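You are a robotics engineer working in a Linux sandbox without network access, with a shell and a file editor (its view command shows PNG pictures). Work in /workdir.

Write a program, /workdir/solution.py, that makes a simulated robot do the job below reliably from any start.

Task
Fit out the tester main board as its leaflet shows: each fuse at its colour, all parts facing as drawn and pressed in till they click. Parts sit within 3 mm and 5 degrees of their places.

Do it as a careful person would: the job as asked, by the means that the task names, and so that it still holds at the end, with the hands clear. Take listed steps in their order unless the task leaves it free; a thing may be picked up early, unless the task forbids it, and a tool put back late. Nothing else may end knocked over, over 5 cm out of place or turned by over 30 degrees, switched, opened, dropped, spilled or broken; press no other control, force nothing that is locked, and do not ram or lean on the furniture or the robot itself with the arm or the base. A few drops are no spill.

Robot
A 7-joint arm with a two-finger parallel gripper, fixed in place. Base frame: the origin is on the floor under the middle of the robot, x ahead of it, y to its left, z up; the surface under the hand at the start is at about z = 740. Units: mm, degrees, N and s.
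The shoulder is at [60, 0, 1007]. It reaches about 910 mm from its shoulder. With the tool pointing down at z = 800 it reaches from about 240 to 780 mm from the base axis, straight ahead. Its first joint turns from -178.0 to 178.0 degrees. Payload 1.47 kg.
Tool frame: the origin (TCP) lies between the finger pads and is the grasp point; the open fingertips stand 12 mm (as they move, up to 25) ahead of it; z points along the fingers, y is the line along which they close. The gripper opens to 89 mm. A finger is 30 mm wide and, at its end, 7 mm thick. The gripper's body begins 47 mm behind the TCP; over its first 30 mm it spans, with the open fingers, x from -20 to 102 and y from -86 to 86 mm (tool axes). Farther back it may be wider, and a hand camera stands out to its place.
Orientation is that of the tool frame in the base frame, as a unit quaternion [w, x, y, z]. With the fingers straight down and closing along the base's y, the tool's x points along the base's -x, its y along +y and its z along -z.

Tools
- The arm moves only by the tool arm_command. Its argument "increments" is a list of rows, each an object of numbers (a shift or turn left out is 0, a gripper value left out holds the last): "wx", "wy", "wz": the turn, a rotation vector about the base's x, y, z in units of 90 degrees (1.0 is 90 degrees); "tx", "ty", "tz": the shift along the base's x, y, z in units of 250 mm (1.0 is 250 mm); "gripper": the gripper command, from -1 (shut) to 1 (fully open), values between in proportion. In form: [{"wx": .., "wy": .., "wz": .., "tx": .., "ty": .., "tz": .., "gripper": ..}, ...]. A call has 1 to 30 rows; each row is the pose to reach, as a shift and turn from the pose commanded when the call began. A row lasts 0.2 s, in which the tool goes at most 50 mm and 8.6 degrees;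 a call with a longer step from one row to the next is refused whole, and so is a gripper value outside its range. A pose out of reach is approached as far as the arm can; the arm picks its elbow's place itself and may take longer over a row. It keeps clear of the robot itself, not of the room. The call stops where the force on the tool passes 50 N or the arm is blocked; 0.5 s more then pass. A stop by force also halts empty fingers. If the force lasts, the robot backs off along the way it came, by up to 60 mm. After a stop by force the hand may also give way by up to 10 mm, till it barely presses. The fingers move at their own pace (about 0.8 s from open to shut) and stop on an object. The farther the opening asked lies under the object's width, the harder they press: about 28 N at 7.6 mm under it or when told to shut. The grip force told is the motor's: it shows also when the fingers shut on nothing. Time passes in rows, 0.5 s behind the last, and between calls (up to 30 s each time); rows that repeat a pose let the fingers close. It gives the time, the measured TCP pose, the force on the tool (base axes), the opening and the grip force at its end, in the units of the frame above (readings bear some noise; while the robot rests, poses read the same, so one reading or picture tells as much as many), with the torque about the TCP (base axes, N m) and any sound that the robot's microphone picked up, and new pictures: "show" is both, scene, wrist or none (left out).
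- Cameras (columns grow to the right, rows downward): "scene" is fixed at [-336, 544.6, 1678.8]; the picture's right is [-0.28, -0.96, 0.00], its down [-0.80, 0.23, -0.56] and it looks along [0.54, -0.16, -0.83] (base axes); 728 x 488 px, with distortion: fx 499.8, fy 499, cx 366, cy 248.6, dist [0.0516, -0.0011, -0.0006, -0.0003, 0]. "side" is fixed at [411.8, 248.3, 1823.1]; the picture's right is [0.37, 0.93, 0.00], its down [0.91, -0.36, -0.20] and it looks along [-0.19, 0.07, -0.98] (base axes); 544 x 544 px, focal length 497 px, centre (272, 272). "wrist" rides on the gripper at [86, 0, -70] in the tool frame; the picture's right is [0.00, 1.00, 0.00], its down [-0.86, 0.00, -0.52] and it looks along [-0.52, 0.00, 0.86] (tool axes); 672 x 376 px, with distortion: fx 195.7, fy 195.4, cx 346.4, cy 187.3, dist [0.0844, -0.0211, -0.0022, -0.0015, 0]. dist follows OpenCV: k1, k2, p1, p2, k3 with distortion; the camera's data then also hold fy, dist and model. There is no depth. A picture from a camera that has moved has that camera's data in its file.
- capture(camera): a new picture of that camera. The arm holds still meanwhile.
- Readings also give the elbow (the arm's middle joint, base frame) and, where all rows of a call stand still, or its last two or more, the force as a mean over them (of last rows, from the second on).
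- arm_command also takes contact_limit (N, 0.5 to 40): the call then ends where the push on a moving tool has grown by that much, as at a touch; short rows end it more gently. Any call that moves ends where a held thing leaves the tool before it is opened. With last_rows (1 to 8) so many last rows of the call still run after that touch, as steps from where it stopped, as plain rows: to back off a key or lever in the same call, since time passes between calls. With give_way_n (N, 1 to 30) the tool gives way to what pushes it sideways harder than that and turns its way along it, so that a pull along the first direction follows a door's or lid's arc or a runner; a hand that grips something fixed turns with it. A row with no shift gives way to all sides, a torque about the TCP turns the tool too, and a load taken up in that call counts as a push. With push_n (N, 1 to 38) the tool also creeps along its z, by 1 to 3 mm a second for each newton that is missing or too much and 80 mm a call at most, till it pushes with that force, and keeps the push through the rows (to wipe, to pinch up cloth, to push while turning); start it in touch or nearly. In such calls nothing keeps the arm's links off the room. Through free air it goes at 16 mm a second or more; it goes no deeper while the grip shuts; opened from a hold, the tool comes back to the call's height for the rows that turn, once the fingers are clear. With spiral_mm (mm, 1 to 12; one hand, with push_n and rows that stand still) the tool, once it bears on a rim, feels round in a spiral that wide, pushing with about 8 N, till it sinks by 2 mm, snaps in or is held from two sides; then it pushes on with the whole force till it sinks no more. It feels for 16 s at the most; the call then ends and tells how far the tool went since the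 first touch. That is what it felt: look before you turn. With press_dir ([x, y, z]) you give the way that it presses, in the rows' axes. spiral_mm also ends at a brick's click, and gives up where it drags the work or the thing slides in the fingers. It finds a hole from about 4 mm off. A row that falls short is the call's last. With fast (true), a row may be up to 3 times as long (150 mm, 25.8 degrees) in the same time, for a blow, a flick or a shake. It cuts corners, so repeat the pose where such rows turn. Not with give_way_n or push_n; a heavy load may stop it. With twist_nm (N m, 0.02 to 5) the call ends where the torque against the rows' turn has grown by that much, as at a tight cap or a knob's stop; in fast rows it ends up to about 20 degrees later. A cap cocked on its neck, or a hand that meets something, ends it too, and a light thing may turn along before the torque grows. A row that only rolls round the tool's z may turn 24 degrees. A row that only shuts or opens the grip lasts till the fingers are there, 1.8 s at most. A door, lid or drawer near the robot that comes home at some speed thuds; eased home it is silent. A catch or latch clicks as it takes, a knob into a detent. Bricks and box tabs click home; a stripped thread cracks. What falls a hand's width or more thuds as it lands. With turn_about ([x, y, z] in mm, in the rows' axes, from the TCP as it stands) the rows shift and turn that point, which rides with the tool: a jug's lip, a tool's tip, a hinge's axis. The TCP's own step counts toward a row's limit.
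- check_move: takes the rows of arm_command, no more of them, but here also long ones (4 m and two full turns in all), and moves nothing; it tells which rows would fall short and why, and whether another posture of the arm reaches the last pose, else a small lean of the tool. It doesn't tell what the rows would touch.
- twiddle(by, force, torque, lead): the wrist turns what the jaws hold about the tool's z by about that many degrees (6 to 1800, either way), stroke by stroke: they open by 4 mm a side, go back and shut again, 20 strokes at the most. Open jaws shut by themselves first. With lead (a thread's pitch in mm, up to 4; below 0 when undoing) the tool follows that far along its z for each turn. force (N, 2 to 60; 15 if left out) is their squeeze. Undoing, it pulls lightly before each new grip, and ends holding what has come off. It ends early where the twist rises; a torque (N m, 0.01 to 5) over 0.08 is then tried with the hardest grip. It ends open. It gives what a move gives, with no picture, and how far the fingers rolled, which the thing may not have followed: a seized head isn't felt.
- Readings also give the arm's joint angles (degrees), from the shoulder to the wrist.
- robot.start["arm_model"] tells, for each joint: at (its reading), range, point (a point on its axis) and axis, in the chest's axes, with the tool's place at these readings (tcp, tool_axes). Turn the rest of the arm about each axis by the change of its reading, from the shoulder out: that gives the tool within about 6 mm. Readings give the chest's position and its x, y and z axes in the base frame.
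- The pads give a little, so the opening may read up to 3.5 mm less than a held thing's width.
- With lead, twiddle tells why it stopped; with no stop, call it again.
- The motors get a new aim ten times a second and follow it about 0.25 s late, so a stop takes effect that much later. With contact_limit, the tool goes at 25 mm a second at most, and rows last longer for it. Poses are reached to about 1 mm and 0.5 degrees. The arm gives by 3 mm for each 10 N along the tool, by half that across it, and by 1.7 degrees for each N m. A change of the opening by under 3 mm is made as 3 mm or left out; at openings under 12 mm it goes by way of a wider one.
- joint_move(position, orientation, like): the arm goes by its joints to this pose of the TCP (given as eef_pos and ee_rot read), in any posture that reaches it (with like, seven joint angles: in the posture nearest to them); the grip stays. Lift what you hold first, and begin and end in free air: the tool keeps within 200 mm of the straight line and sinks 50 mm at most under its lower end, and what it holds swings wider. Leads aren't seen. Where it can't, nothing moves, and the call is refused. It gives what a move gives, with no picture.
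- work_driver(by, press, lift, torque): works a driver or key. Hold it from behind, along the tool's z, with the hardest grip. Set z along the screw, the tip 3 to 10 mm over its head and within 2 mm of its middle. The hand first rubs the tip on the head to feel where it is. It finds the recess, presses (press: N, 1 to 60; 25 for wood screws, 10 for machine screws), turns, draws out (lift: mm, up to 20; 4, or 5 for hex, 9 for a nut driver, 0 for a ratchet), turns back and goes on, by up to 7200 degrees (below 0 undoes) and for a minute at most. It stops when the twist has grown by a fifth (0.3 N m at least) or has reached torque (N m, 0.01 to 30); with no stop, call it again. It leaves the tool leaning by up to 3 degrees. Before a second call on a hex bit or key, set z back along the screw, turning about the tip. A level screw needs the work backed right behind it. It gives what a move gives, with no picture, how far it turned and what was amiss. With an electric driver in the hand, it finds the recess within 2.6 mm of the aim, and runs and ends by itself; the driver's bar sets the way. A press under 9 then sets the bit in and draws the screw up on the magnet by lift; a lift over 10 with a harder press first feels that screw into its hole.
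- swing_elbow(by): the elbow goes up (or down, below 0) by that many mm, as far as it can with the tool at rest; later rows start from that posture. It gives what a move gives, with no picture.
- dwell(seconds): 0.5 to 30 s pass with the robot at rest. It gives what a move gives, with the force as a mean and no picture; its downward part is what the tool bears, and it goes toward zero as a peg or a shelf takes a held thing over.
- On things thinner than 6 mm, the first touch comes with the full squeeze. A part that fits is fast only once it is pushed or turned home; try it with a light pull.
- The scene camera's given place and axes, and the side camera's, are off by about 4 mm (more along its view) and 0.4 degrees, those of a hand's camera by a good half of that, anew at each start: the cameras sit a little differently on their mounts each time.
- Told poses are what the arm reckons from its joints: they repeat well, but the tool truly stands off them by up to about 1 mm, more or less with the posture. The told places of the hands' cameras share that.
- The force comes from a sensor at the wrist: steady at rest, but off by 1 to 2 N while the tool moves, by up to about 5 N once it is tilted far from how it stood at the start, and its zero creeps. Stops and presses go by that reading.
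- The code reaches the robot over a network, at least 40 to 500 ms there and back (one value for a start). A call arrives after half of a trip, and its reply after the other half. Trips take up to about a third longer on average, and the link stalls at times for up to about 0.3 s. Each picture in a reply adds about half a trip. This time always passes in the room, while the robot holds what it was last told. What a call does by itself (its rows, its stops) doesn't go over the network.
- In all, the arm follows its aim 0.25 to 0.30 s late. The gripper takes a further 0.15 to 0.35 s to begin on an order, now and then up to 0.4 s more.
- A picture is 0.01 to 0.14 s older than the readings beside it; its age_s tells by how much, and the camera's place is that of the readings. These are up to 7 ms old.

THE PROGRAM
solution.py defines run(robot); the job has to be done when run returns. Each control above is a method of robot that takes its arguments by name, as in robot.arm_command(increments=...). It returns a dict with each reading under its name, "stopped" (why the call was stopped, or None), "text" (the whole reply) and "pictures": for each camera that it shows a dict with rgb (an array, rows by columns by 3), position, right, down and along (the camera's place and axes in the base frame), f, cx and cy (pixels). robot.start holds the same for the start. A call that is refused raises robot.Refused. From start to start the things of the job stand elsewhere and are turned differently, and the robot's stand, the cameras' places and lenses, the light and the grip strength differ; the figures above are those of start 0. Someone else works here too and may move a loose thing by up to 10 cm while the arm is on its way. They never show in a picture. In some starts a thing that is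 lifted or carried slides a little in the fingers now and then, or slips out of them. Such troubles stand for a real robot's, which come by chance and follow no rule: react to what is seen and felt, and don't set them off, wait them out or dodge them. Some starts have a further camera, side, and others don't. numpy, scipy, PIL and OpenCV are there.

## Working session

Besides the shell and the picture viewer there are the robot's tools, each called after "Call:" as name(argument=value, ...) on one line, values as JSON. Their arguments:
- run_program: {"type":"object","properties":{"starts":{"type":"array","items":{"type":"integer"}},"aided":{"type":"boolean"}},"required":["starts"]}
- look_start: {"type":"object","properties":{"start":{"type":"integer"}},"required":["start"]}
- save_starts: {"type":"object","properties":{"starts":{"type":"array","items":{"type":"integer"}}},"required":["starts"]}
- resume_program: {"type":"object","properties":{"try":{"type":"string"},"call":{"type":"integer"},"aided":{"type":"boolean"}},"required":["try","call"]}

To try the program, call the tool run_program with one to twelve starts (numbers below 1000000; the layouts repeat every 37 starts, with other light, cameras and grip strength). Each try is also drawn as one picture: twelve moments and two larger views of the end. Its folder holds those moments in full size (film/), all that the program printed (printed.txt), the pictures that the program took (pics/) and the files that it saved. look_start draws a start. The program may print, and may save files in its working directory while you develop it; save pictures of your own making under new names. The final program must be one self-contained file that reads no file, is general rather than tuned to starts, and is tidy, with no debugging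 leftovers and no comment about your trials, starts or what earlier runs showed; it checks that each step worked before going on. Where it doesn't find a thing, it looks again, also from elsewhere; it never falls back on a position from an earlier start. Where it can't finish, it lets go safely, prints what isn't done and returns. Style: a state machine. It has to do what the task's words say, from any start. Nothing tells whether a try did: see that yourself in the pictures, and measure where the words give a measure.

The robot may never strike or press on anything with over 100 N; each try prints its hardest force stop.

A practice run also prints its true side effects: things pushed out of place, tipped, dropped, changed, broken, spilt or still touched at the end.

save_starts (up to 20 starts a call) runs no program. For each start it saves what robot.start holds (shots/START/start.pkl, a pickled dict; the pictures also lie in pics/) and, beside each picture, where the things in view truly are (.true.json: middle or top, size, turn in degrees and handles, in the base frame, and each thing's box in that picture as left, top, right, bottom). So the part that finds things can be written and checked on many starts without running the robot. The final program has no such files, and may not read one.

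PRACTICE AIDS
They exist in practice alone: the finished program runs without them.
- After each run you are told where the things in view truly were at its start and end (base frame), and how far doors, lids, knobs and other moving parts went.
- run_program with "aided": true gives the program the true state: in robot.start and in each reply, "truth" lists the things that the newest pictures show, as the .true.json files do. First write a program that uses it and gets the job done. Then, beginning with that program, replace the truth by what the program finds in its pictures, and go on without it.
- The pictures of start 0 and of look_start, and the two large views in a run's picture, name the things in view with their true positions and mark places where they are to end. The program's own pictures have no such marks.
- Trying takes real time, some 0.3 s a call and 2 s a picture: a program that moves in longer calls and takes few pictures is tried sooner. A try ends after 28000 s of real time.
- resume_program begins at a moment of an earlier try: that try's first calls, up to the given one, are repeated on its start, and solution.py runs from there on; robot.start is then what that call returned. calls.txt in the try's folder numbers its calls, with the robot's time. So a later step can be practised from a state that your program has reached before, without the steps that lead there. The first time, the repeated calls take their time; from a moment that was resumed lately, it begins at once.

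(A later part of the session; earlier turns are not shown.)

Call:
run_program(starts=[27,28,29,30,31])

```text
start 27: the program ran to its end; ended at 1697 s after 980 calls; force stops 0; side effects: none; picture: runs/053_start27/film.png
truly, at the start (base frame, mm): load module middle [423.0, 326.0, 768.0], turned 166.0 degrees; load module middle [489.0, 336.0, 759.0], turned -139.0 degrees; load module middle [340.0, 408.0, 769.0], turned -168.0 degrees; load module middle [396.0, 210.0, 768.0], turned -41.0 degrees; blue relay middle [248.0, 462.0, 753.0], turned 134.0 degrees; blue relay middle [48.0, 545.0, 751.0], turned -142.0 degrees; blue relay middle [50.0, 486.0, 751.0], turned 103.0 degrees; blue relay middle [166.0, 631.0, 751.0], turned -155.0 degrees; green blade fuse middle [168.0, 314.0, 744.0], turned -149.0 degrees; red blade fuse middle [151.0, 514.0, 765.0], turned -45.0 degrees; yellow blade fuse middle [196.0, 469.0, 765.0], turned -45.0 degrees; orange blade fuse middle [88.0, 540.0, 744.0], turned 1.0 degrees; green terminal block middle [533.0, -1.0, 747.0], turned 56.0 degrees; green terminal block middle [412.0, 132.0, 747.0], turned 4.0 degrees; green terminal block middle [295.0, 257.0, 752.0], turned -48.0 degrees; green terminal block middle [664.0, 79.0, 747.0], turned 17.0 degrees
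truly, at the end (base frame, mm): load module middle [368.0, 400.0, 770.0], turned -45.0 degrees; load module middle [448.0, 320.0, 770.0], turned -45.0 degrees; load module middle [329.0, 439.0, 770.0], turned -44.0 degrees; load module middle [408.0, 360.0, 770.0], turned -45.0 degrees; blue relay middle [420.0, 293.0, 778.0], turned -45.0 degrees; blue relay middle [301.0, 412.0, 778.0], turned -45.0 degrees; blue relay middle [381.0, 332.0, 778.0], turned -45.0 degrees; blue relay middle [341.0, 372.0, 778.0], turned -45.0 degrees; green blade fuse middle [273.0, 384.0, 773.0], turned 135.0 degrees; red blade fuse middle [313.0, 344.0, 773.0], turned -45.0 degrees; yellow blade fuse middle [353.0, 305.0, 773.0], turned -45.0 degrees; orange blade fuse middle [393.0, 265.0, 774.0], turned 135.0 degrees; green terminal block middle [247.0, 357.0, 771.0], turned -45.0 degrees; green terminal block middle [366.0, 238.0, 771.0], turned -45.0 degrees; green terminal block middle [286.0, 317.0, 771.0], turned -45.0 degrees; green terminal block middle [326.0, 278.0, 771.0], turned -46.0 degrees
All parts are fitted.

start 28: the program ran to its end; ended at 1664 s after 1141 calls; force stops 0; side effects: none; picture: runs/053_start28/film.png
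truly, at the start (base frame, mm): load module middle [378.0, -168.0, 754.0], turned 4.0 degrees; load module middle [386.0, -231.0, 754.0], turned -119.0 degrees; load module middle [582.0, -6.0, 754.0], turned -92.0 degrees; load module middle [445.0, -256.0, 754.0], turned -90.0 degrees; blue relay middle [550.0, 285.0, 757.0], turned 44.0 degrees; blue relay middle [374.0, 453.0, 751.0], turned -104.0 degrees; blue relay middle [428.0, 474.0, 751.0], turned -5.0 degrees; blue relay middle [567.0, 196.0, 765.0], turned -141.0 degrees; green blade fuse middle [449.0, 291.0, 744.0], turned 51.0 degrees; red blade fuse middle [635.0, 430.0, 744.0], turned 14.0 degrees; yellow blade fuse middle [500.0, 289.0, 747.0], turned -64.0 degrees; orange blade fuse middle [535.0, 493.0, 744.0], turned 80.0 degrees; green terminal block middle [521.0, 145.0, 764.0], turned 0.0 degrees; green terminal block middle [491.0, -28.0, 759.0], turned 32.0 degrees; green terminal block middle [351.0, -34.0, 747.0], turned 52.0 degrees; green terminal block middle [533.0, 84.0, 768.0], turned -2.0 degrees
truly, at the end (base frame, mm): load module middle [543.0, 172.0, 770.0], turned -90.0 degrees; load module middle [543.0, 228.0, 770.0], turned -91.0 degrees; load module middle [543.0, 60.0, 770.0], turned -90.0 degrees; load module middle [543.0, 117.0, 770.0], turned -90.0 degrees; blue relay middle [504.0, 117.0, 778.0], turned -90.0 degrees; blue relay middle [504.0, 60.0, 778.0], turned -90.0 degrees; blue relay middle [504.0, 172.0, 778.0], turned -90.0 degrees; blue relay middle [504.0, 228.0, 779.0], turned -90.0 degrees; green blade fuse middle [465.0, 228.0, 773.0], turned 90.0 degrees; red blade fuse middle [465.0, 172.0, 773.0], turned 90.0 degrees; yellow blade fuse middle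 [465.0, 116.0, 773.0], turned 90.0 degrees; orange blade fuse middle [465.0, 60.0, 773.0], turned 90.0 degrees; green terminal block middle [427.0, 172.0, 771.0], turned -90.0 degrees; green terminal block middle [427.0, 60.0, 771.0], turned -90.0 degrees; green terminal block middle [427.0, 116.0, 771.0], turned -90.0 degrees; green terminal block middle [427.0, 228.0, 771.0], turned -90.0 degrees
carry: the part slipped out of the fingers
carry: the part slipped out of the fingers
carry: the part slipped out of the fingers
All parts are fitted.

start 29: the program ran to its end; ended at 1883 s after 1113 calls; force stops 0; side effects: none; picture: runs/053_start29/film.png
truly, at the start (base frame, mm): load module middle [482.0, 355.0, 760.0], turned 170.0 degrees; load module middle [329.0, 296.0, 754.0], turned 37.0 degrees; load module middle [207.0, 461.0, 756.0], turned -141.0 degrees; load module middle [310.0, 366.0, 754.0], turned -85.0 degrees; blue relay middle [257.0, 741.0, 751.0], turned 165.0 degrees; blue relay middle [129.0, 474.0, 751.0], turned -28.0 degrees; blue relay middle [24.0, 584.0, 751.0], turned -28.0 degrees; blue relay middle [397.0, 532.0, 775.0], turned -47.0 degrees; green blade fuse middle [204.0, 555.0, 744.0], turned 102.0 degrees; red blade fuse middle [151.0, 655.0, 765.0], turned -45.0 degrees; yellow blade fuse middle [288.0, 611.0, 744.0], turned -138.0 degrees; orange blade fuse middle [124.0, 629.0, 765.0], turned -45.0 degrees; green terminal block middle [224.0, 374.0, 747.0], turned 122.0 degrees; green terminal block middle [428.0, 201.0, 747.0], turned -14.0 degrees; green terminal block middle [504.0, 348.0, 747.0], turned 56.0 degrees; green terminal block middle [573.0, 181.0, 747.0], turned -52.0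 degrees
truly, at the end (base frame, mm): load module middle [329.0, 580.0, 770.0], turned -45.0 degrees; load module middle [368.0, 541.0, 770.0], turned -45.0 degrees; load module middle [448.0, 462.0, 770.0], turned -46.0 degrees; load module middle [408.0, 501.0, 770.0], turned -45.0 degrees; blue relay middle [420.0, 435.0, 778.0], turned -45.0 degrees; blue relay middle [341.0, 513.0, 778.0], turned -45.0 degrees; blue relay middle [381.0, 474.0, 778.0], turned -45.0 degrees; blue relay middle [301.0, 554.0, 778.0], turned -45.0 degrees; green blade fuse middle [274.0, 526.0, 773.0], turned 135.0 degrees; red blade fuse middle [313.0, 486.0, 773.0], turned -45.0 degrees; yellow blade fuse middle [353.0, 446.0, 773.0], turned 135.0 degrees; orange blade fuse middle [393.0, 407.0, 774.0], turned -45.0 degrees; green terminal block middle [247.0, 499.0, 771.0], turned -45.0 degrees; green terminal block middle [366.0, 380.0, 771.0], turned -45.0 degrees; green terminal block middle [286.0, 459.0, 771.0], turned -45.0 degrees; green terminal block middle [326.0, 419.0, 771.0], turned -45.0 degrees
carry: the part slipped out of the fingers
align: the terminal block does not show in the fingers
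set_down: the part slipped out of the fingers
All parts are fitted.

start 30: the program ran to its end; ended at 1856 s after 1261 calls; force stops 0; side effects: none; picture: runs/053_start30/film.png
truly, at the start (base frame, mm): load module middle [351.0, -357.0, 754.0], turned -97.0 degrees; load module middle [422.0, -342.0, 754.0], turned -65.0 degrees; load module middle [293.0, -148.0, 754.0], turned 72.0 degrees; load module middle [535.0, -220.0, 752.0], turned 167.0 degrees; blue relay middle [529.0, 156.0, 761.0], turned 90.0 degrees; blue relay middle [501.0, -75.0, 765.0], turned 82.0 degrees; blue relay middle [428.0, 158.0, 765.0], turned -93.0 degrees; blue relay middle [584.0, 287.0, 751.0], turned -25.0 degrees; green blade fuse middle [517.0, 200.0, 744.0], turned 0.0 degrees; red blade fuse middle [312.0, 365.0, 744.0], turned -120.0 degrees; yellow blade fuse middle [359.0, 197.0, 744.0], turned 63.0 degrees; orange blade fuse middle [404.0, 377.0, 744.0], turned -37.0 degrees; green terminal block middle [314.0, 16.0, 747.0], turned 94.0 degrees; green terminal block middle [459.0, -68.0, 768.0], turned 166.0 degrees; green terminal block middle [391.0, -103.0, 761.0], turned 142.0 degrees; green terminal block middle [608.0, -279.0, 747.0], turned -109.0 degrees
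truly, at the end (base frame, mm): load module middle [493.0, 129.0, 770.0], turned -90.0 degrees; load module middle [492.0, 73.0, 770.0], turned -91.0 degrees; load module middle [493.0, 16.0, 770.0], turned -91.0 degrees; load module middle [493.0, -40.0, 770.0], turned -90.0 degrees; blue relay middle [454.0, 129.0, 778.0], turned -90.0 degrees; blue relay middle [454.0, 72.0, 778.0], turned -90.0 degrees; blue relay middle [454.0, 17.0, 779.0], turned -90.0 degrees; blue relay middle [454.0, -40.0, 778.0], turned -90.0 degrees; green blade fuse middle [415.0, 128.0, 773.0], turned 90.0 degrees; red blade fuse middle [415.0, 72.0, 773.0], turned 90.0 degrees; yellow blade fuse middle [415.0, 17.0, 773.0], turned 90.0 degrees; orange blade fuse middle [415.0, -40.0, 773.0], turned 90.0 degrees; green terminal block middle [377.0, -40.0, 771.0], turned -90.0 degrees; green terminal block middle [377.0, 128.0, 771.0], turned -90.0 degrees; green terminal block middle [377.0, 72.0, 771.0], turned -90.0 degrees; green terminal block middle [377.0, 16.0, 771.0], turned -90.0 degrees
drag: the fingertips missed the load module
All parts are fitted.

start 31: the program ran to its end; ended at 3690 s after 1104 calls; force stops 0; side effects: none; picture: runs/053_start31/film.png
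truly, at the start (base frame, mm): load module middle [363.0, 235.0, 754.0], turned 82.0 degrees; load module middle [468.0, 175.0, 754.0], turned -127.0 degrees; load module middle [269.0, 276.0, 754.0], turned -116.0 degrees; load module middle [736.0, 247.0, 754.0], turned 27.0 degrees; blue relay middle [271.0, 703.0, 751.0], turned -95.0 degrees; blue relay middle [245.0, 355.0, 751.0], turned 3.0 degrees; blue relay middle [167.0, 596.0, 751.0], turned -52.0 degrees; blue relay middle [419.0, 334.0, 775.0], turned -94.0 degrees; green blade fuse middle [179.0, 369.0, 744.0], turned -74.0 degrees; red blade fuse middle [92.0, 565.0, 744.0], turned 83.0 degrees; yellow blade fuse middle [173.0, 461.0, 765.0], turned -135.0 degrees; orange blade fuse middle [69.0, 461.0, 744.0], turned -45.0 degrees; green terminal block middle [693.0, 136.0, 747.0], turned -79.0 degrees; green terminal block middle [439.0, 268.0, 761.0], turned 128.0 degrees; green terminal block middle [442.0, 221.0, 761.0], turned 144.0 degrees; green terminal block middle [592.0, 300.0, 747.0], turned -80.0 degrees
truly, at the end (base frame, mm): load module middle [404.0, 435.0, 770.0], turned -45.0 degrees; load module middle [444.0, 395.0, 770.0], turned -45.0 degrees; load module middle [364.0, 474.0, 770.0], turned -46.0 degrees; load module middle [483.0, 355.0, 770.0], turned -45.0 degrees; blue relay middle [416.0, 368.0, 778.0], turned -45.0 degrees; blue relay middle [376.0, 407.0, 778.0], turned -45.0 degrees; blue relay middle [456.0, 328.0, 778.0], turned -45.0 degrees; blue relay middle [337.0, 447.0, 778.0], turned -45.0 degrees; green blade fuse middle [309.0, 419.0, 773.0], turned 135.0 degrees; red blade fuse middle [348.0, 380.0, 773.0], turned 135.0 degrees; yellow blade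 fuse middle [388.0, 340.0, 773.0], turned 135.0 degrees; orange blade fuse middle [428.0, 301.0, 774.0], turned 135.0 degrees; green terminal block middle [361.0, 313.0, 771.0], turned -45.0 degrees; green terminal block middle [282.0, 392.0, 771.0], turned -45.0 degrees; green terminal block middle [322.0, 353.0, 771.0], turned -45.0 degrees; green terminal block middle [401.0, 274.0, 771.0], turned -45.0 degrees
All parts are fitted.
```

```bash
cd /workdir; cat > dev/endpics.py <<'EOF'
import sys,glob,cv2,numpy as np
ims=[]
for d in sorted(glob.glob(f'/workdir/runs/{sys.argv[1]}_*')):
    f=sorted(glob.glob(d+'/pics/*_wrist.png'),key=lambda f:int(f.split('/')[-1].split('_')[0]))
    row=[cv2.resize(cv2.imread(x)[0:300,100:600],None,fx=1.25,fy=1.25,interpolation=cv2.INTER_CUBIC) for x in (f[-3],f[-2])]
    im=np.hstack(row); cv2.putText(im,d.split('_')[-1],(5,20),0,0.7,(0,0,255),2); ims.append(im)
cv2.imwrite('/tmp/a.png',np.vstack(ims))
EOF
python3 dev/endpics.py 053
```

```text
(no output)
```

View /tmp/a.png

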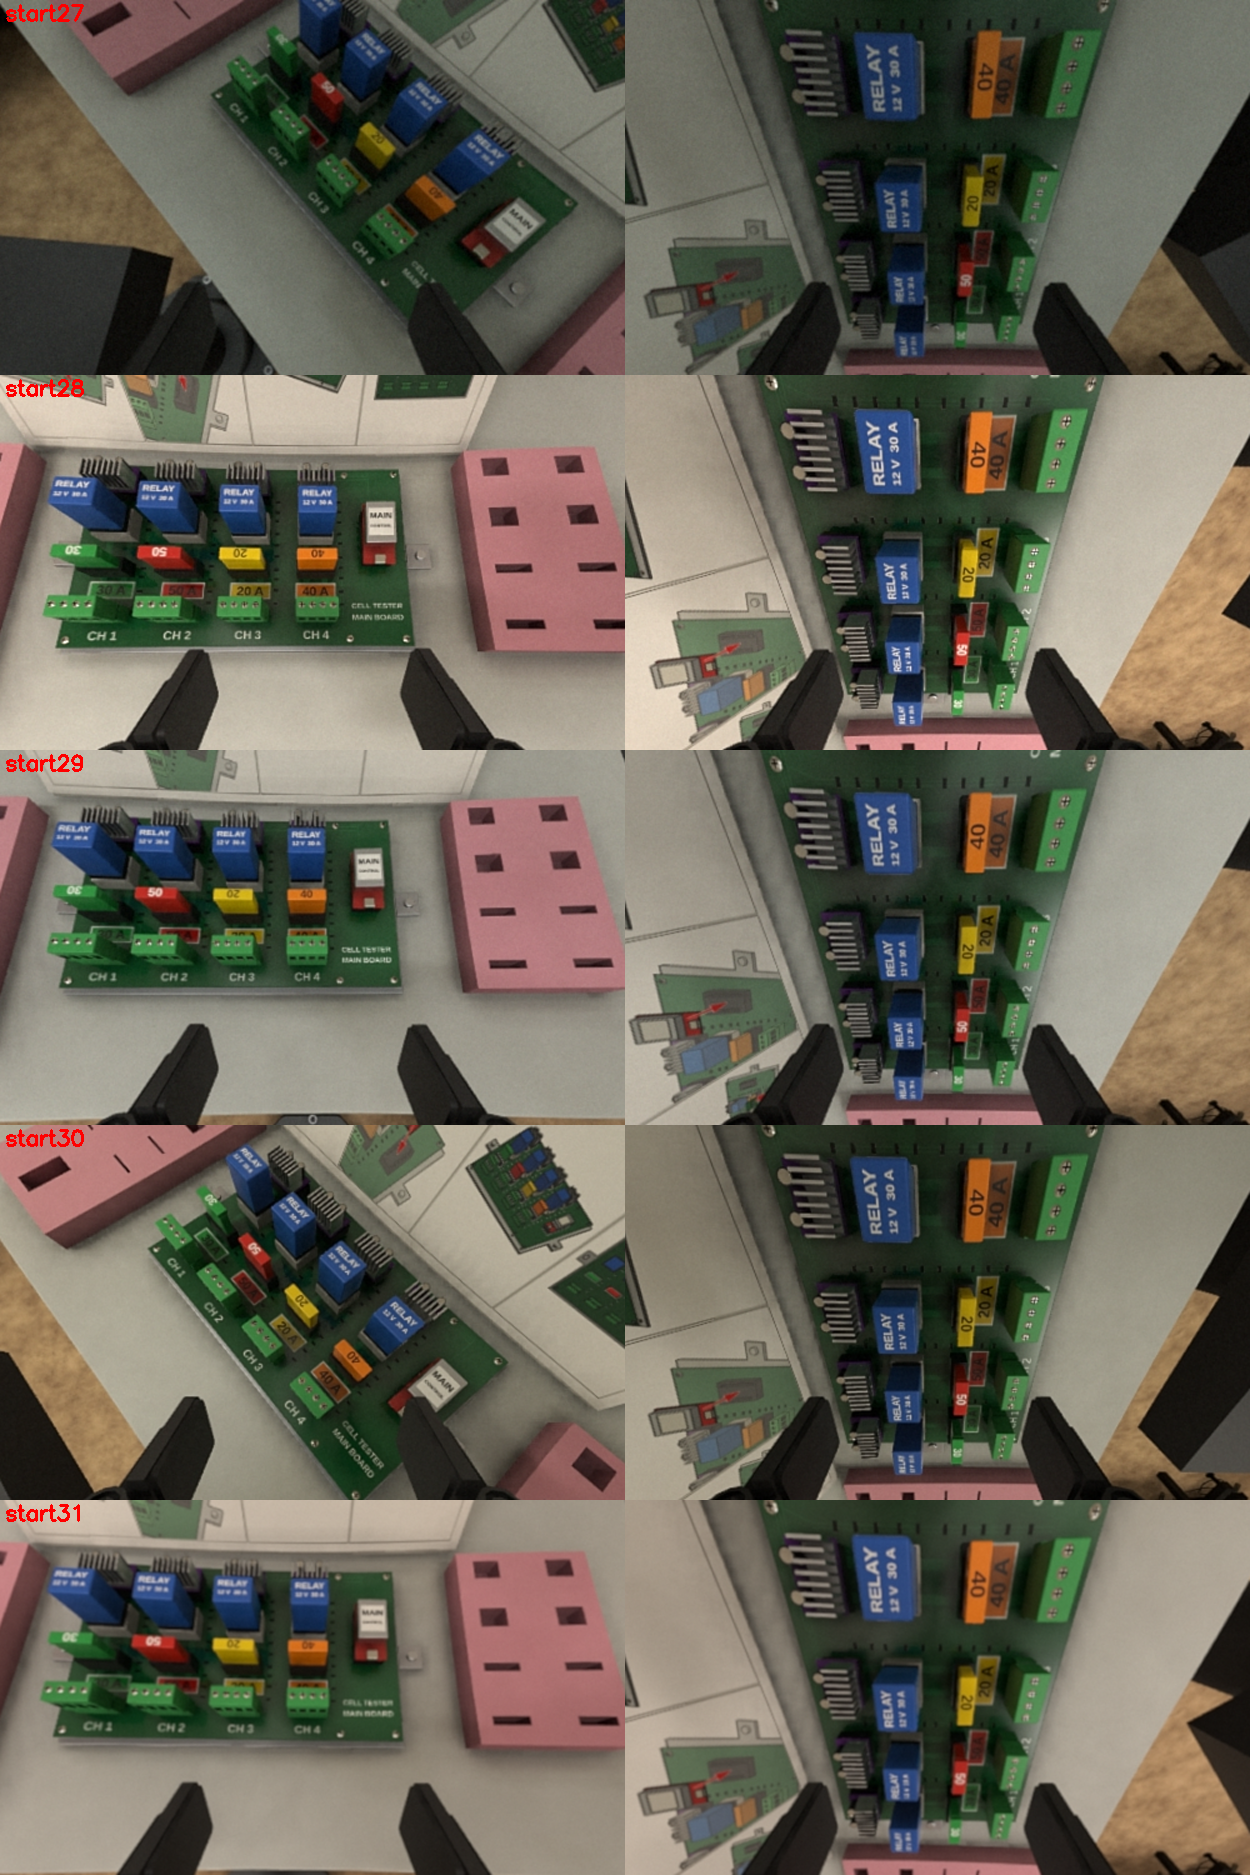

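Call:
run_program(starts=[32,33,34,35,36])

```text
start 32: the program ran to its end; ended at 1461 s after 1033 calls; force stops 0; side effects: none; picture: runs/054_start32/film.png
truly, at the start (base frame, mm): load module middle [714.0, 194.0, 754.0], turned 69.0 degrees; load module middle [683.0, 303.0, 754.0], turned -129.0 degrees; load module middle [486.0, 57.0, 754.0], turned 117.0 degrees; load module middle [330.0, 245.0, 758.0], turned -90.0 degrees; blue relay middle [215.0, 403.0, 751.0], turned -119.0 degrees; blue relay middle [264.0, 476.0, 757.0], turned -45.0 degrees; blue relay middle [320.0, 505.0, 756.0], turned 36.0 degrees; blue relay middle [333.0, 406.0, 775.0], turned -125.0 degrees; green blade fuse middle [137.0, 396.0, 744.0], turned 37.0 degrees; red blade fuse middle [81.0, 444.0, 744.0], turned -28.0 degrees; yellow blade fuse middle [231.0, 504.0, 765.0], turned -45.0 degrees; orange blade fuse middle [105.0, 585.0, 744.0], turned 55.0 degrees; green terminal block middle [327.0, 213.0, 747.0], turned 57.0 degrees; green terminal block middle [651.0, 95.0, 747.0], turned -149.0 degrees; green terminal block middle [288.0, 251.0, 747.0], turned 43.0 degrees; green terminal block middle [425.0, 174.0, 747.0], turned 116.0 degrees
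truly, at the end (base frame, mm): load module middle [403.0, 435.0, 770.0], turned -46.0 degrees; load module middle [483.0, 355.0, 770.0], turned -45.0 degrees; load module middle [364.0, 475.0, 770.0], turned -45.0 degrees; load module middle [443.0, 395.0, 770.0], turned -45.0 degrees; blue relay middle [416.0, 368.0, 778.0], turned -45.0 degrees; blue relay middle [455.0, 328.0, 778.0], turned -45.0 degrees; blue relay middle [376.0, 408.0, 778.0], turned -45.0 degrees; blue relay middle [336.0, 447.0, 779.0], turned -45.0 degrees; green blade fuse middle [309.0, 419.0, 773.0], turned 135.0 degrees; red blade fuse middle [348.0, 380.0, 773.0], turned 135.0 degrees; yellow blade fuse middle [388.0, 340.0, 774.0], turned -45.0 degrees; orange blade fuse middle [428.0, 300.0, 773.0], turned 135.0 degrees; green terminal block middle [322.0, 353.0, 771.0], turned -45.0 degrees; green terminal block middle [361.0, 313.0, 771.0], turned -45.0 degrees; green terminal block middle [282.0, 392.0, 771.0], turned -44.0 degrees; green terminal block middle [401.0, 274.0, 771.0], turned -45.0 degrees
pick: the fingers missed the load module
All parts are fitted.

start 33: the program ran to its end; ended at 2312 s after 1441 calls; force stops 0; side effects: none; picture: runs/054_start33/film.png
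truly, at the start (base frame, mm): load module middle [409.0, -362.0, 754.0], turned -1.0 degrees; load module middle [388.0, -161.0, 752.0], turned 1.0 degrees; load module middle [468.0, -336.0, 754.0], turned 163.0 degrees; load module middle [274.0, -262.0, 754.0], turned -120.0 degrees; blue relay middle [595.0, 267.0, 751.0], turned -13.0 degrees; blue relay middle [530.0, -24.0, 757.0], turned 0.0 degrees; blue relay middle [387.0, 180.0, 758.0], turned 136.0 degrees; blue relay middle [269.0, 138.0, 751.0], turned -70.0 degrees; green blade fuse middle [298.0, 179.0, 744.0], turned 128.0 degrees; red blade fuse middle [420.0, 307.0, 765.0], turned -90.0 degrees; yellow blade fuse middle [420.0, 243.0, 765.0], turned -90.0 degrees; orange blade fuse middle [279.0, 387.0, 744.0], turned -9.0 degrees; green terminal block middle [536.0, -357.0, 747.0], turned 115.0 degrees; green terminal block middle [308.0, -111.0, 747.0], turned 162.0 degrees; green terminal block middle [463.0, -143.0, 749.0], turned -70.0 degrees; green terminal block middle [449.0, -8.0, 768.0], turned 170.0 degrees
truly, at the end (base frame, mm): load module middle [493.0, 128.0, 770.0], turned -89.0 degrees; load module middle [493.0, -40.0, 770.0], turned -90.0 degrees; load module middle [493.0, 16.0, 770.0], turned -90.0 degrees; load module middle [493.0, 73.0, 770.0], turned -90.0 degrees; blue relay middle [595.0, 267.0, 751.0], turned -13.0 degrees; blue relay middle [454.0, 129.0, 778.0], turned -90.0 degrees; blue relay middle [387.0, 180.0, 758.0], turned 136.0 degrees; blue relay middle [336.0, 375.0, 761.0], turned 30.0 degrees; green blade fuse middle [298.0, 179.0, 744.0], turned 128.0 degrees; red blade fuse middle [420.0, 307.0, 765.0], turned -90.0 degrees; yellow blade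 fuse middle [420.0, 243.0, 765.0], turned -90.0 degrees; orange blade fuse middle [279.0, 387.0, 744.0], turned -9.0 degrees; green terminal block middle [536.0, -357.0, 747.0], turned 115.0 degrees; green terminal block middle [308.0, -111.0, 747.0], turned 162.0 degrees; green terminal block middle [463.0, -143.0, 749.0], turned -70.0 degrees; green terminal block middle [575.0, -260.0, 754.0], turned 151.0 degrees
Not fitted: 3 relay, 1 green fuse, 1 red fuse, 1 yellow fuse, 1 orange fuse, 4 terminal block, 1 controller

start 34: the program ran to its end; ended at 1442 s after 913 calls; force stops 0; side effects: none; picture: runs/054_start34/film.png
truly, at the start (base frame, mm): load module middle [567.0, -234.0, 754.0], turned 146.0 degrees; load module middle [593.0, -123.0, 754.0], turned 87.0 degrees; load module middle [292.0, -159.0, 754.0], turned -117.0 degrees; load module middle [311.0, -242.0, 754.0], turned -83.0 degrees; blue relay middle [612.0, 419.0, 751.0], turned -164.0 degrees; blue relay middle [560.0, 479.0, 751.0], turned -169.0 degrees; blue relay middle [491.0, 479.0, 751.0], turned -68.0 degrees; blue relay middle [494.0, 272.0, 760.0], turned 142.0 degrees; green blade fuse middle [279.0, 171.0, 744.0], turned 119.0 degrees; red blade fuse middle [263.0, 479.0, 744.0], turned 57.0 degrees; yellow blade fuse middle [315.0, 287.0, 744.0], turned -39.0 degrees; orange blade fuse middle [323.0, 478.0, 744.0], turned 82.0 degrees; green terminal block middle [305.0, -111.0, 747.0], turned 135.0 degrees; green terminal block middle [402.0, 8.0, 761.0], turned 96.0 degrees; green terminal block middle [510.0, -226.0, 747.0], turned 0.0 degrees; green terminal block middle [477.0, -31.0, 755.0], turned -87.0 degrees
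truly, at the end (base frame, mm): load module middle [492.0, 116.0, 770.0], turned -91.0 degrees; load module middle [493.0, 229.0, 770.0], turned -90.0 degrees; load module middle [493.0, 60.0, 770.0], turned -90.0 degrees; load module middle [493.0, 173.0, 770.0], turned -91.0 degrees; blue relay middle [454.0, 60.0, 778.0], turned -90.0 degrees; blue relay middle [454.0, 173.0, 778.0], turned -90.0 degrees; blue relay middle [454.0, 229.0, 778.0], turned -90.0 degrees; blue relay middle [454.0, 116.0, 778.0], turned -90.0 degrees; green blade fuse middle [415.0, 228.0, 773.0], turned 90.0 degrees; red blade fuse middle [415.0, 172.0, 774.0], turned 90.0 degrees; yellow blade fuse middle [415.0, 116.0, 774.0], turned 90.0 degrees; orange blade fuse middle [415.0, 60.0, 773.0], turned 90.0 degrees; green terminal block middle [377.0, 116.0, 771.0], turned -90.0 degrees; green terminal block middle [377.0, 228.0, 771.0], turned -90.0 degrees; green terminal block middle [377.0, 172.0, 771.0], turned -90.0 degrees; green terminal block middle [377.0, 60.0, 771.0], turned -90.0 degrees
All parts are fitted.

start 35: the program ran to its end; ended at 2166 s after 1467 calls; force stops 0; side effects: none; picture: runs/054_start35/film.png
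truly, at the start (base frame, mm): load module middle [448.0, 122.0, 754.0], turned -109.0 degrees; load module middle [499.0, 353.0, 754.0], turned -68.0 degrees; load module middle [445.0, 301.0, 756.0], turned 83.0 degrees; load module middle [354.0, 237.0, 754.0], turned 107.0 degrees; blue relay middle [245.0, 352.0, 754.0], turned -6.0 degrees; blue relay middle [183.0, 526.0, 751.0], turned 110.0 degrees; blue relay middle [129.0, 391.0, 751.0], turned 162.0 degrees; blue relay middle [400.0, 457.0, 775.0], turned 141.0 degrees; green blade fuse middle [263.0, 735.0, 744.0], turned 104.0 degrees; red blade fuse middle [115.0, 620.0, 765.0], turned -45.0 degrees; yellow blade fuse middle [217.0, 565.0, 746.0], turned 53.0 degrees; orange blade fuse middle [111.0, 706.0, 744.0], turned -173.0 degrees; green terminal block middle [673.0, 263.0, 747.0], turned -39.0 degrees; green terminal block middle [544.0, 138.0, 747.0], turned -78.0 degrees; green terminal block middle [291.0, 265.0, 747.0], turned -96.0 degrees; green terminal block middle [396.0, 189.0, 747.0], turned 121.0 degrees
truly, at the end (base frame, mm): load module middle [333.0, 506.0, 770.0], turned -45.0 degrees; load module middle [413.0, 426.0, 770.0], turned -45.0 degrees; load module middle [373.0, 466.0, 770.0], turned -45.0 degrees; load module middle [293.0, 545.0, 770.0], turned -45.0 degrees; blue relay middle [305.0, 478.0, 778.0], turned -45.0 degrees; blue relay middle [183.0, 526.0, 751.0], turned 110.0 degrees; blue relay middle [131.0, 450.0, 761.0], turned 75.0 degrees; blue relay middle [266.0, 518.0, 779.0], turned -45.0 degrees; green blade fuse middle [263.0, 735.0, 744.0], turned 104.0 degrees; red blade fuse middle [115.0, 620.0, 765.0], turned -45.0 degrees; yellow blade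 fuse middle [217.0, 565.0, 746.0], turned 53.0 degrees; orange blade fuse middle [111.0, 706.0, 744.0], turned -173.0 degrees; green terminal block middle [673.0, 263.0, 747.0], turned -39.0 degrees; green terminal block middle [544.0, 138.0, 747.0], turned -78.0 degrees; green terminal block middle [291.0, 265.0, 747.0], turned -96.0 degrees; green terminal block middle [399.0, 184.0, 747.0], turned 127.0 degrees
carry: the part slipped out of the fingers
carry: the part slipped out of the fingers
Not fitted: 2 relay, 1 green fuse, 1 red fuse, 1 yellow fuse, 1 orange fuse, 4 terminal block, 1 controller

start 36: the program ran to its end; ended at 3245 s after 2209 calls; force stops 0; side effects: none; picture: runs/054_start36/film.png
truly, at the start (base frame, mm): load module middle [264.0, 259.0, 754.0], turned -166.0 degrees; load module middle [454.0, 119.0, 754.0], turned -165.0 degrees; load module middle [466.0, 305.0, 754.0], turned -142.0 degrees; load module middle [356.0, 256.0, 756.0], turned -49.0 degrees; blue relay middle [69.0, 651.0, 751.0], turned -138.0 degrees; blue relay middle [6.0, 597.0, 751.0], turned 45.0 degrees; blue relay middle [85.0, 522.0, 774.0], turned 45.0 degrees; blue relay middle [196.0, 425.0, 760.0], turned 5.0 degrees; green blade fuse middle [53.0, 475.0, 744.0], turned -41.0 degrees; red blade fuse middle [115.0, 620.0, 765.0], turned -45.0 degrees; yellow blade fuse middle [120.0, 466.0, 744.0], turned -3.0 degrees; orange blade fuse middle [-25.0, 533.0, 744.0], turned 103.0 degrees; green terminal block middle [403.0, 200.0, 747.0], turned 172.0 degrees; green terminal block middle [420.0, 288.0, 747.0], turned -119.0 degrees; green terminal block middle [364.0, 221.0, 747.0], turned -131.0 degrees; green terminal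 block middle [628.0, 223.0, 747.0], turned -174.0 degrees
truly, at the end (base frame, mm): load module middle [293.0, 545.0, 770.0], turned -46.0 degrees; load module middle [333.0, 506.0, 770.0], turned -46.0 degrees; load module middle [412.0, 426.0, 770.0], turned -45.0 degrees; load module middle [372.0, 466.0, 770.0], turned -46.0 degrees; blue relay middle [67.0, 660.0, 751.0], turned -135.0 degrees; blue relay middle [3.0, 600.0, 751.0], turned 44.0 degrees; blue relay middle [72.0, 531.0, 775.0], turned 44.0 degrees; blue relay middle [196.0, 425.0, 760.0], turned 5.0 degrees; green blade fuse middle [51.0, 473.0, 744.0], turned -42.0 degrees; red blade fuse middle [107.0, 629.0, 765.0], turned -46.0 degrees; yellow blade fuse middle [120.0, 466.0, 744.0], turned -3.0 degrees; orange blade fuse middle [-25.0, 533.0, 744.0], turned 103.0 degrees; green terminal block middle [403.0, 200.0, 747.0], turned 172.0 degrees; green terminal block middle [420.0, 288.0, 747.0], turned -119.0 degrees; green terminal block middle [364.0, 221.0, 747.0], turned -131.0 degrees; green terminal block middle [628.0, 223.0, 747.0], turned -174.0 degrees
insert: something is in the way of the relay
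insert: something is in the way of the relay
insert: something is in the way of the relay
insert: something is in the way of the relay
insert: something is in the way of the relay
insert: something is in the way of the relay
insert: something is in the way of the relay
insert: something is in the way of the relay
insert: something is in the way of the relay
insert: something is in the way of the relay
insert: something is in the way of the relay
insert: something is in the way of the relay
insert: something is in the way of the relay
insert: something is in the way of the relay
insert: something is in the way of the relay
insert: something is in the way of the relay
insert: something is in the way of the relay
insert: something is in the way of the relay
insert: something is in the way of the relay
Not fitted: 4 relay, 1 green fuse, 1 red fuse, 1 yellow fuse, 1 orange fuse, 4 terminal block, 1 controller
```

```bash
cd /workdir; cat > dev/strip.py <<'EOF'
import sys,glob,cv2,numpy as np
d=glob.glob(f'/workdir/runs/{sys.argv[1]}')[0]
f=sorted(glob.glob(d+'/pics/*_wrist.png'),key=lambda f:int(f.split('/')[-1].split('_')[0])); k=float(sys.argv[2]); c=int(sys.argv[3]); ims=[]
for n in eval(sys.argv[4]):
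    im=cv2.resize(cv2.imread(f[n]),None,fx=k,fy=k,interpolation=cv2.INTER_AREA); cv2.putText(im,str(n),(5,18),0,0.6,(0,0,255),2); ims.append(im)
while len(ims)%c: ims.append(0*ims[0])
cv2.imwrite(sys.argv[5],np.vstack([np.hstack(ims[i:i+c]) for i in range(0,len(ims),c)])); print(len(f))
EOF
for s in 33 35 36; do ls runs/054_start$s/pics/*wrist.png | wc -l; grep -c . runs/054_start$s/calls.txt; python3 - <<EOF
L=[l.split() for l in open('/workdir/runs/054_start$s/calls.txt')]
s=''.join({'capture':'C','joint_move':'','arm_command':'.','dwell':'d'}.get(l[-1],'?') for l in L)
import re
out=[];n=0
for m in re.finditer(r'([.d?]*)C',s):
    n+=1
    if len(m.group(1))>=9: out.append(f'{n}:{len(m.group(1))}')
print(' '.join(out))
EOF
done; ls runs/054_start33/film | tail -3
```

```text
304
1441
51:18 76:19 101:19 229:18 254:34
309
1466
54:10 55:20 80:20 130:18 179:10 232:21 257:21 281:9 307:18
446
2209
26:20 51:20 55:18 61:19 66:10 74:10 82:10 113:10 144:10 152:10 160:10 191:10 222:10 230:10 238:10 269:10 300:10 331:10 362:10 393:10 401:10 409:10 440:10
09_1522s.png
10_1873s.png
11_2312s.png
```

View /workdir/runs/054_start33/film.png

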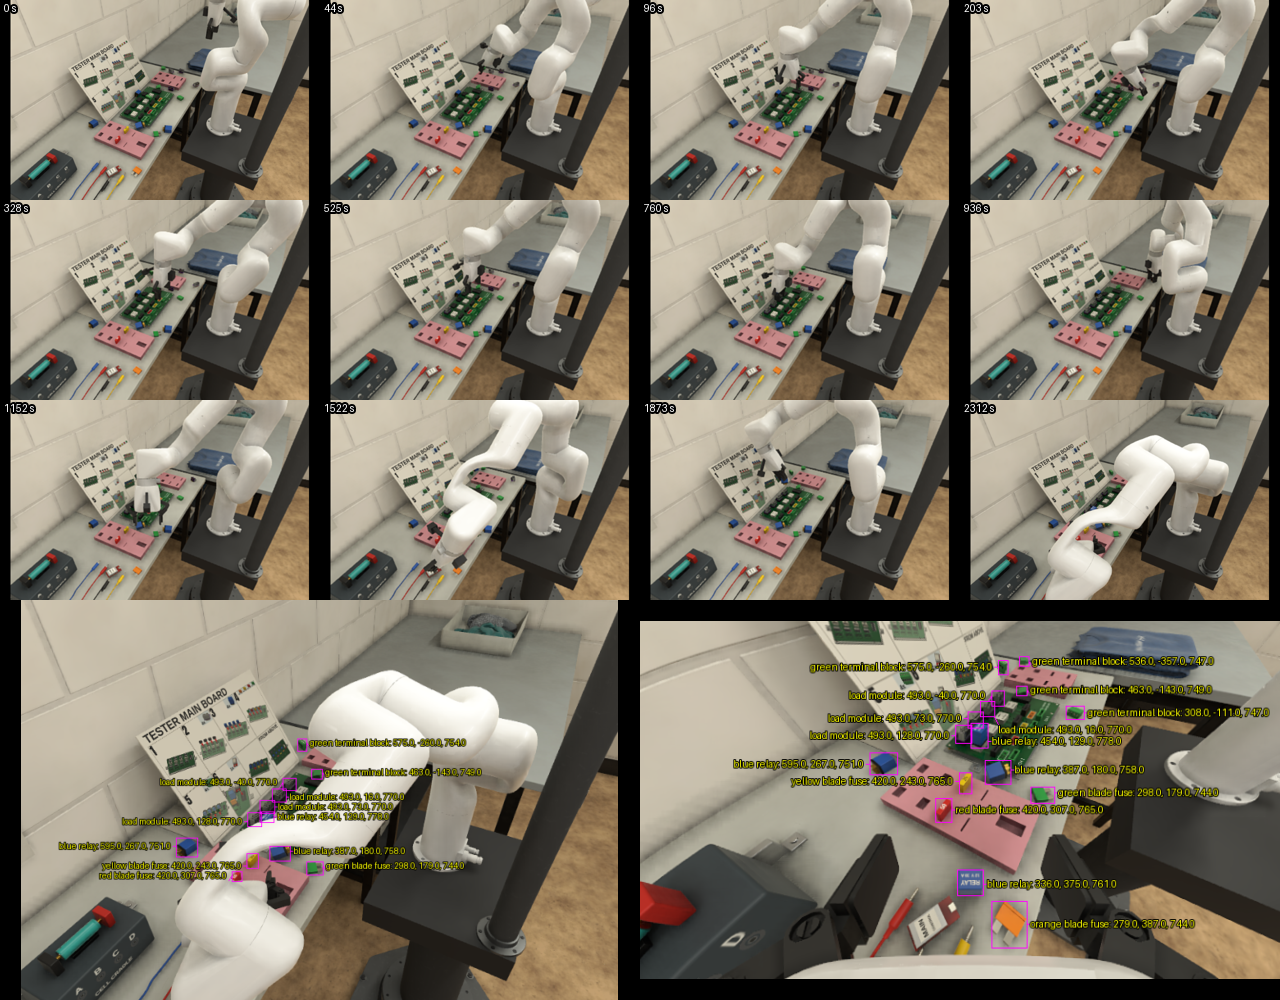

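```bash
cd /workdir; python3 dev/strip.py 054_start35 0.5 4 "[7,8,9,10,11,12,13,14,15,16,17,18]" /tmp/a.png; python3 dev/strip.py 054_start36 0.65 3 "[62,63,64,65,66,67,68,69,70,71,72,73]" /tmp/b.png; grep -n "SURROUNDINGS\|FIXTURES" -A4 src/22_models.py src/24_relief.py | head -60; grep -n "CORNER" src/24_relief.py
```

```text
309
446
src/22_models.py:45:FIXTURES = [(BENCH, np.eye(4)), (BOARD, np.eye(4)), (LEAFLET, LEAFLET_POSE)]
src/22_models.py:46:SURROUNDINGS = Shape(box("anything", (-560, 680), (260, 320), (TABLE, 900)),
src/22_models.py-47-                     box("anything", (412, 680), (-480, 260), (TABLE, -4)),
src/22_models.py-48-                     box("anything", (440, 680), (-480, 5), (TABLE, 35)),
src/22_models.py-49-                     box("anything", (-560, -400), (-135, 12), (TABLE, 0)),
src/22_models.py-50-                     box("anything", (-560, -460), (50, 260), (TABLE, 90)),
7:    MARGINS, CORNER, SIZE = (1, 3, 6, 14), np.array([-560, -480]), np.array([1240, 800])
20:        corners = apply(T, shape.corners)[..., :2] - cls.CORNER
25:            above = grid(np.arange(a[0], b[0]), np.arange(a[1], b[1]), [1000]) + [*cls.CORNER, 0]
37:                for v, corner, size in zip((x, y), self.CORNER, self.SIZE))
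```

View /tmp/a.png

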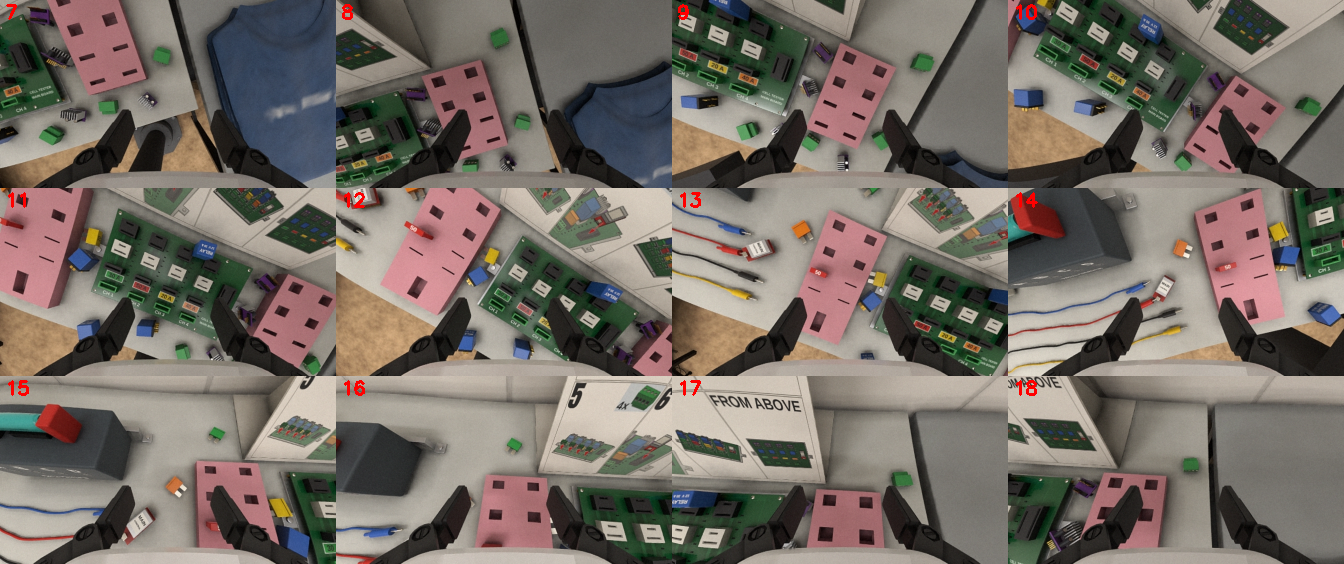

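View /tmp/b.png

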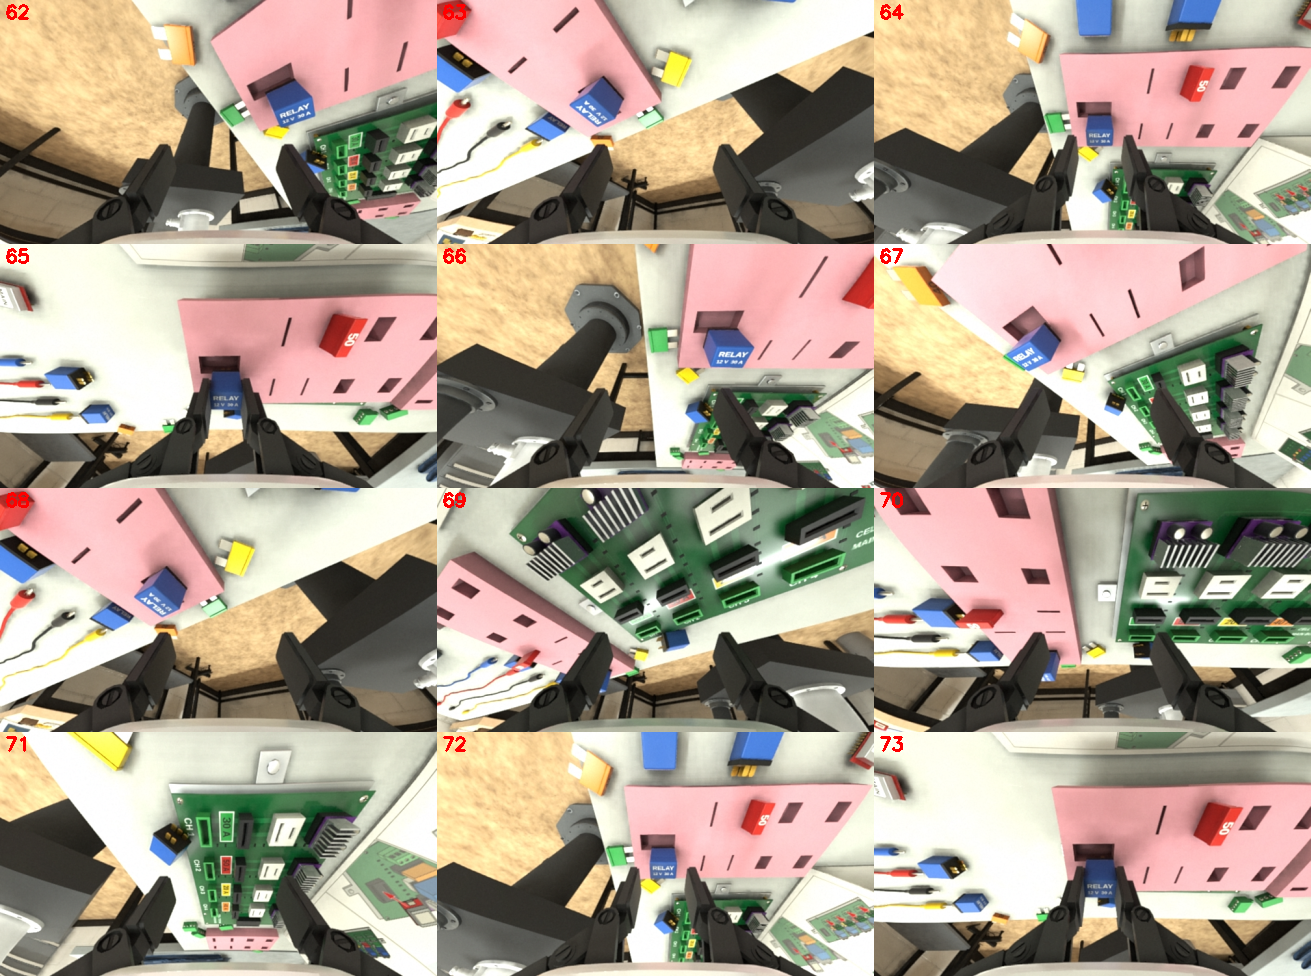

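Call:
save_starts(starts=[33,35,36])

```text
shots/33: start.pkl, pics/000_scene.true.json, pics/000_wrist.true.json, pics/000_side.true.json
shots/35: start.pkl, pics/000_scene.true.json, pics/000_wrist.true.json, pics/000_side.true.json
shots/36: start.pkl, pics/000_scene.true.json, pics/000_wrist.true.json, pics/000_side.true.json
```

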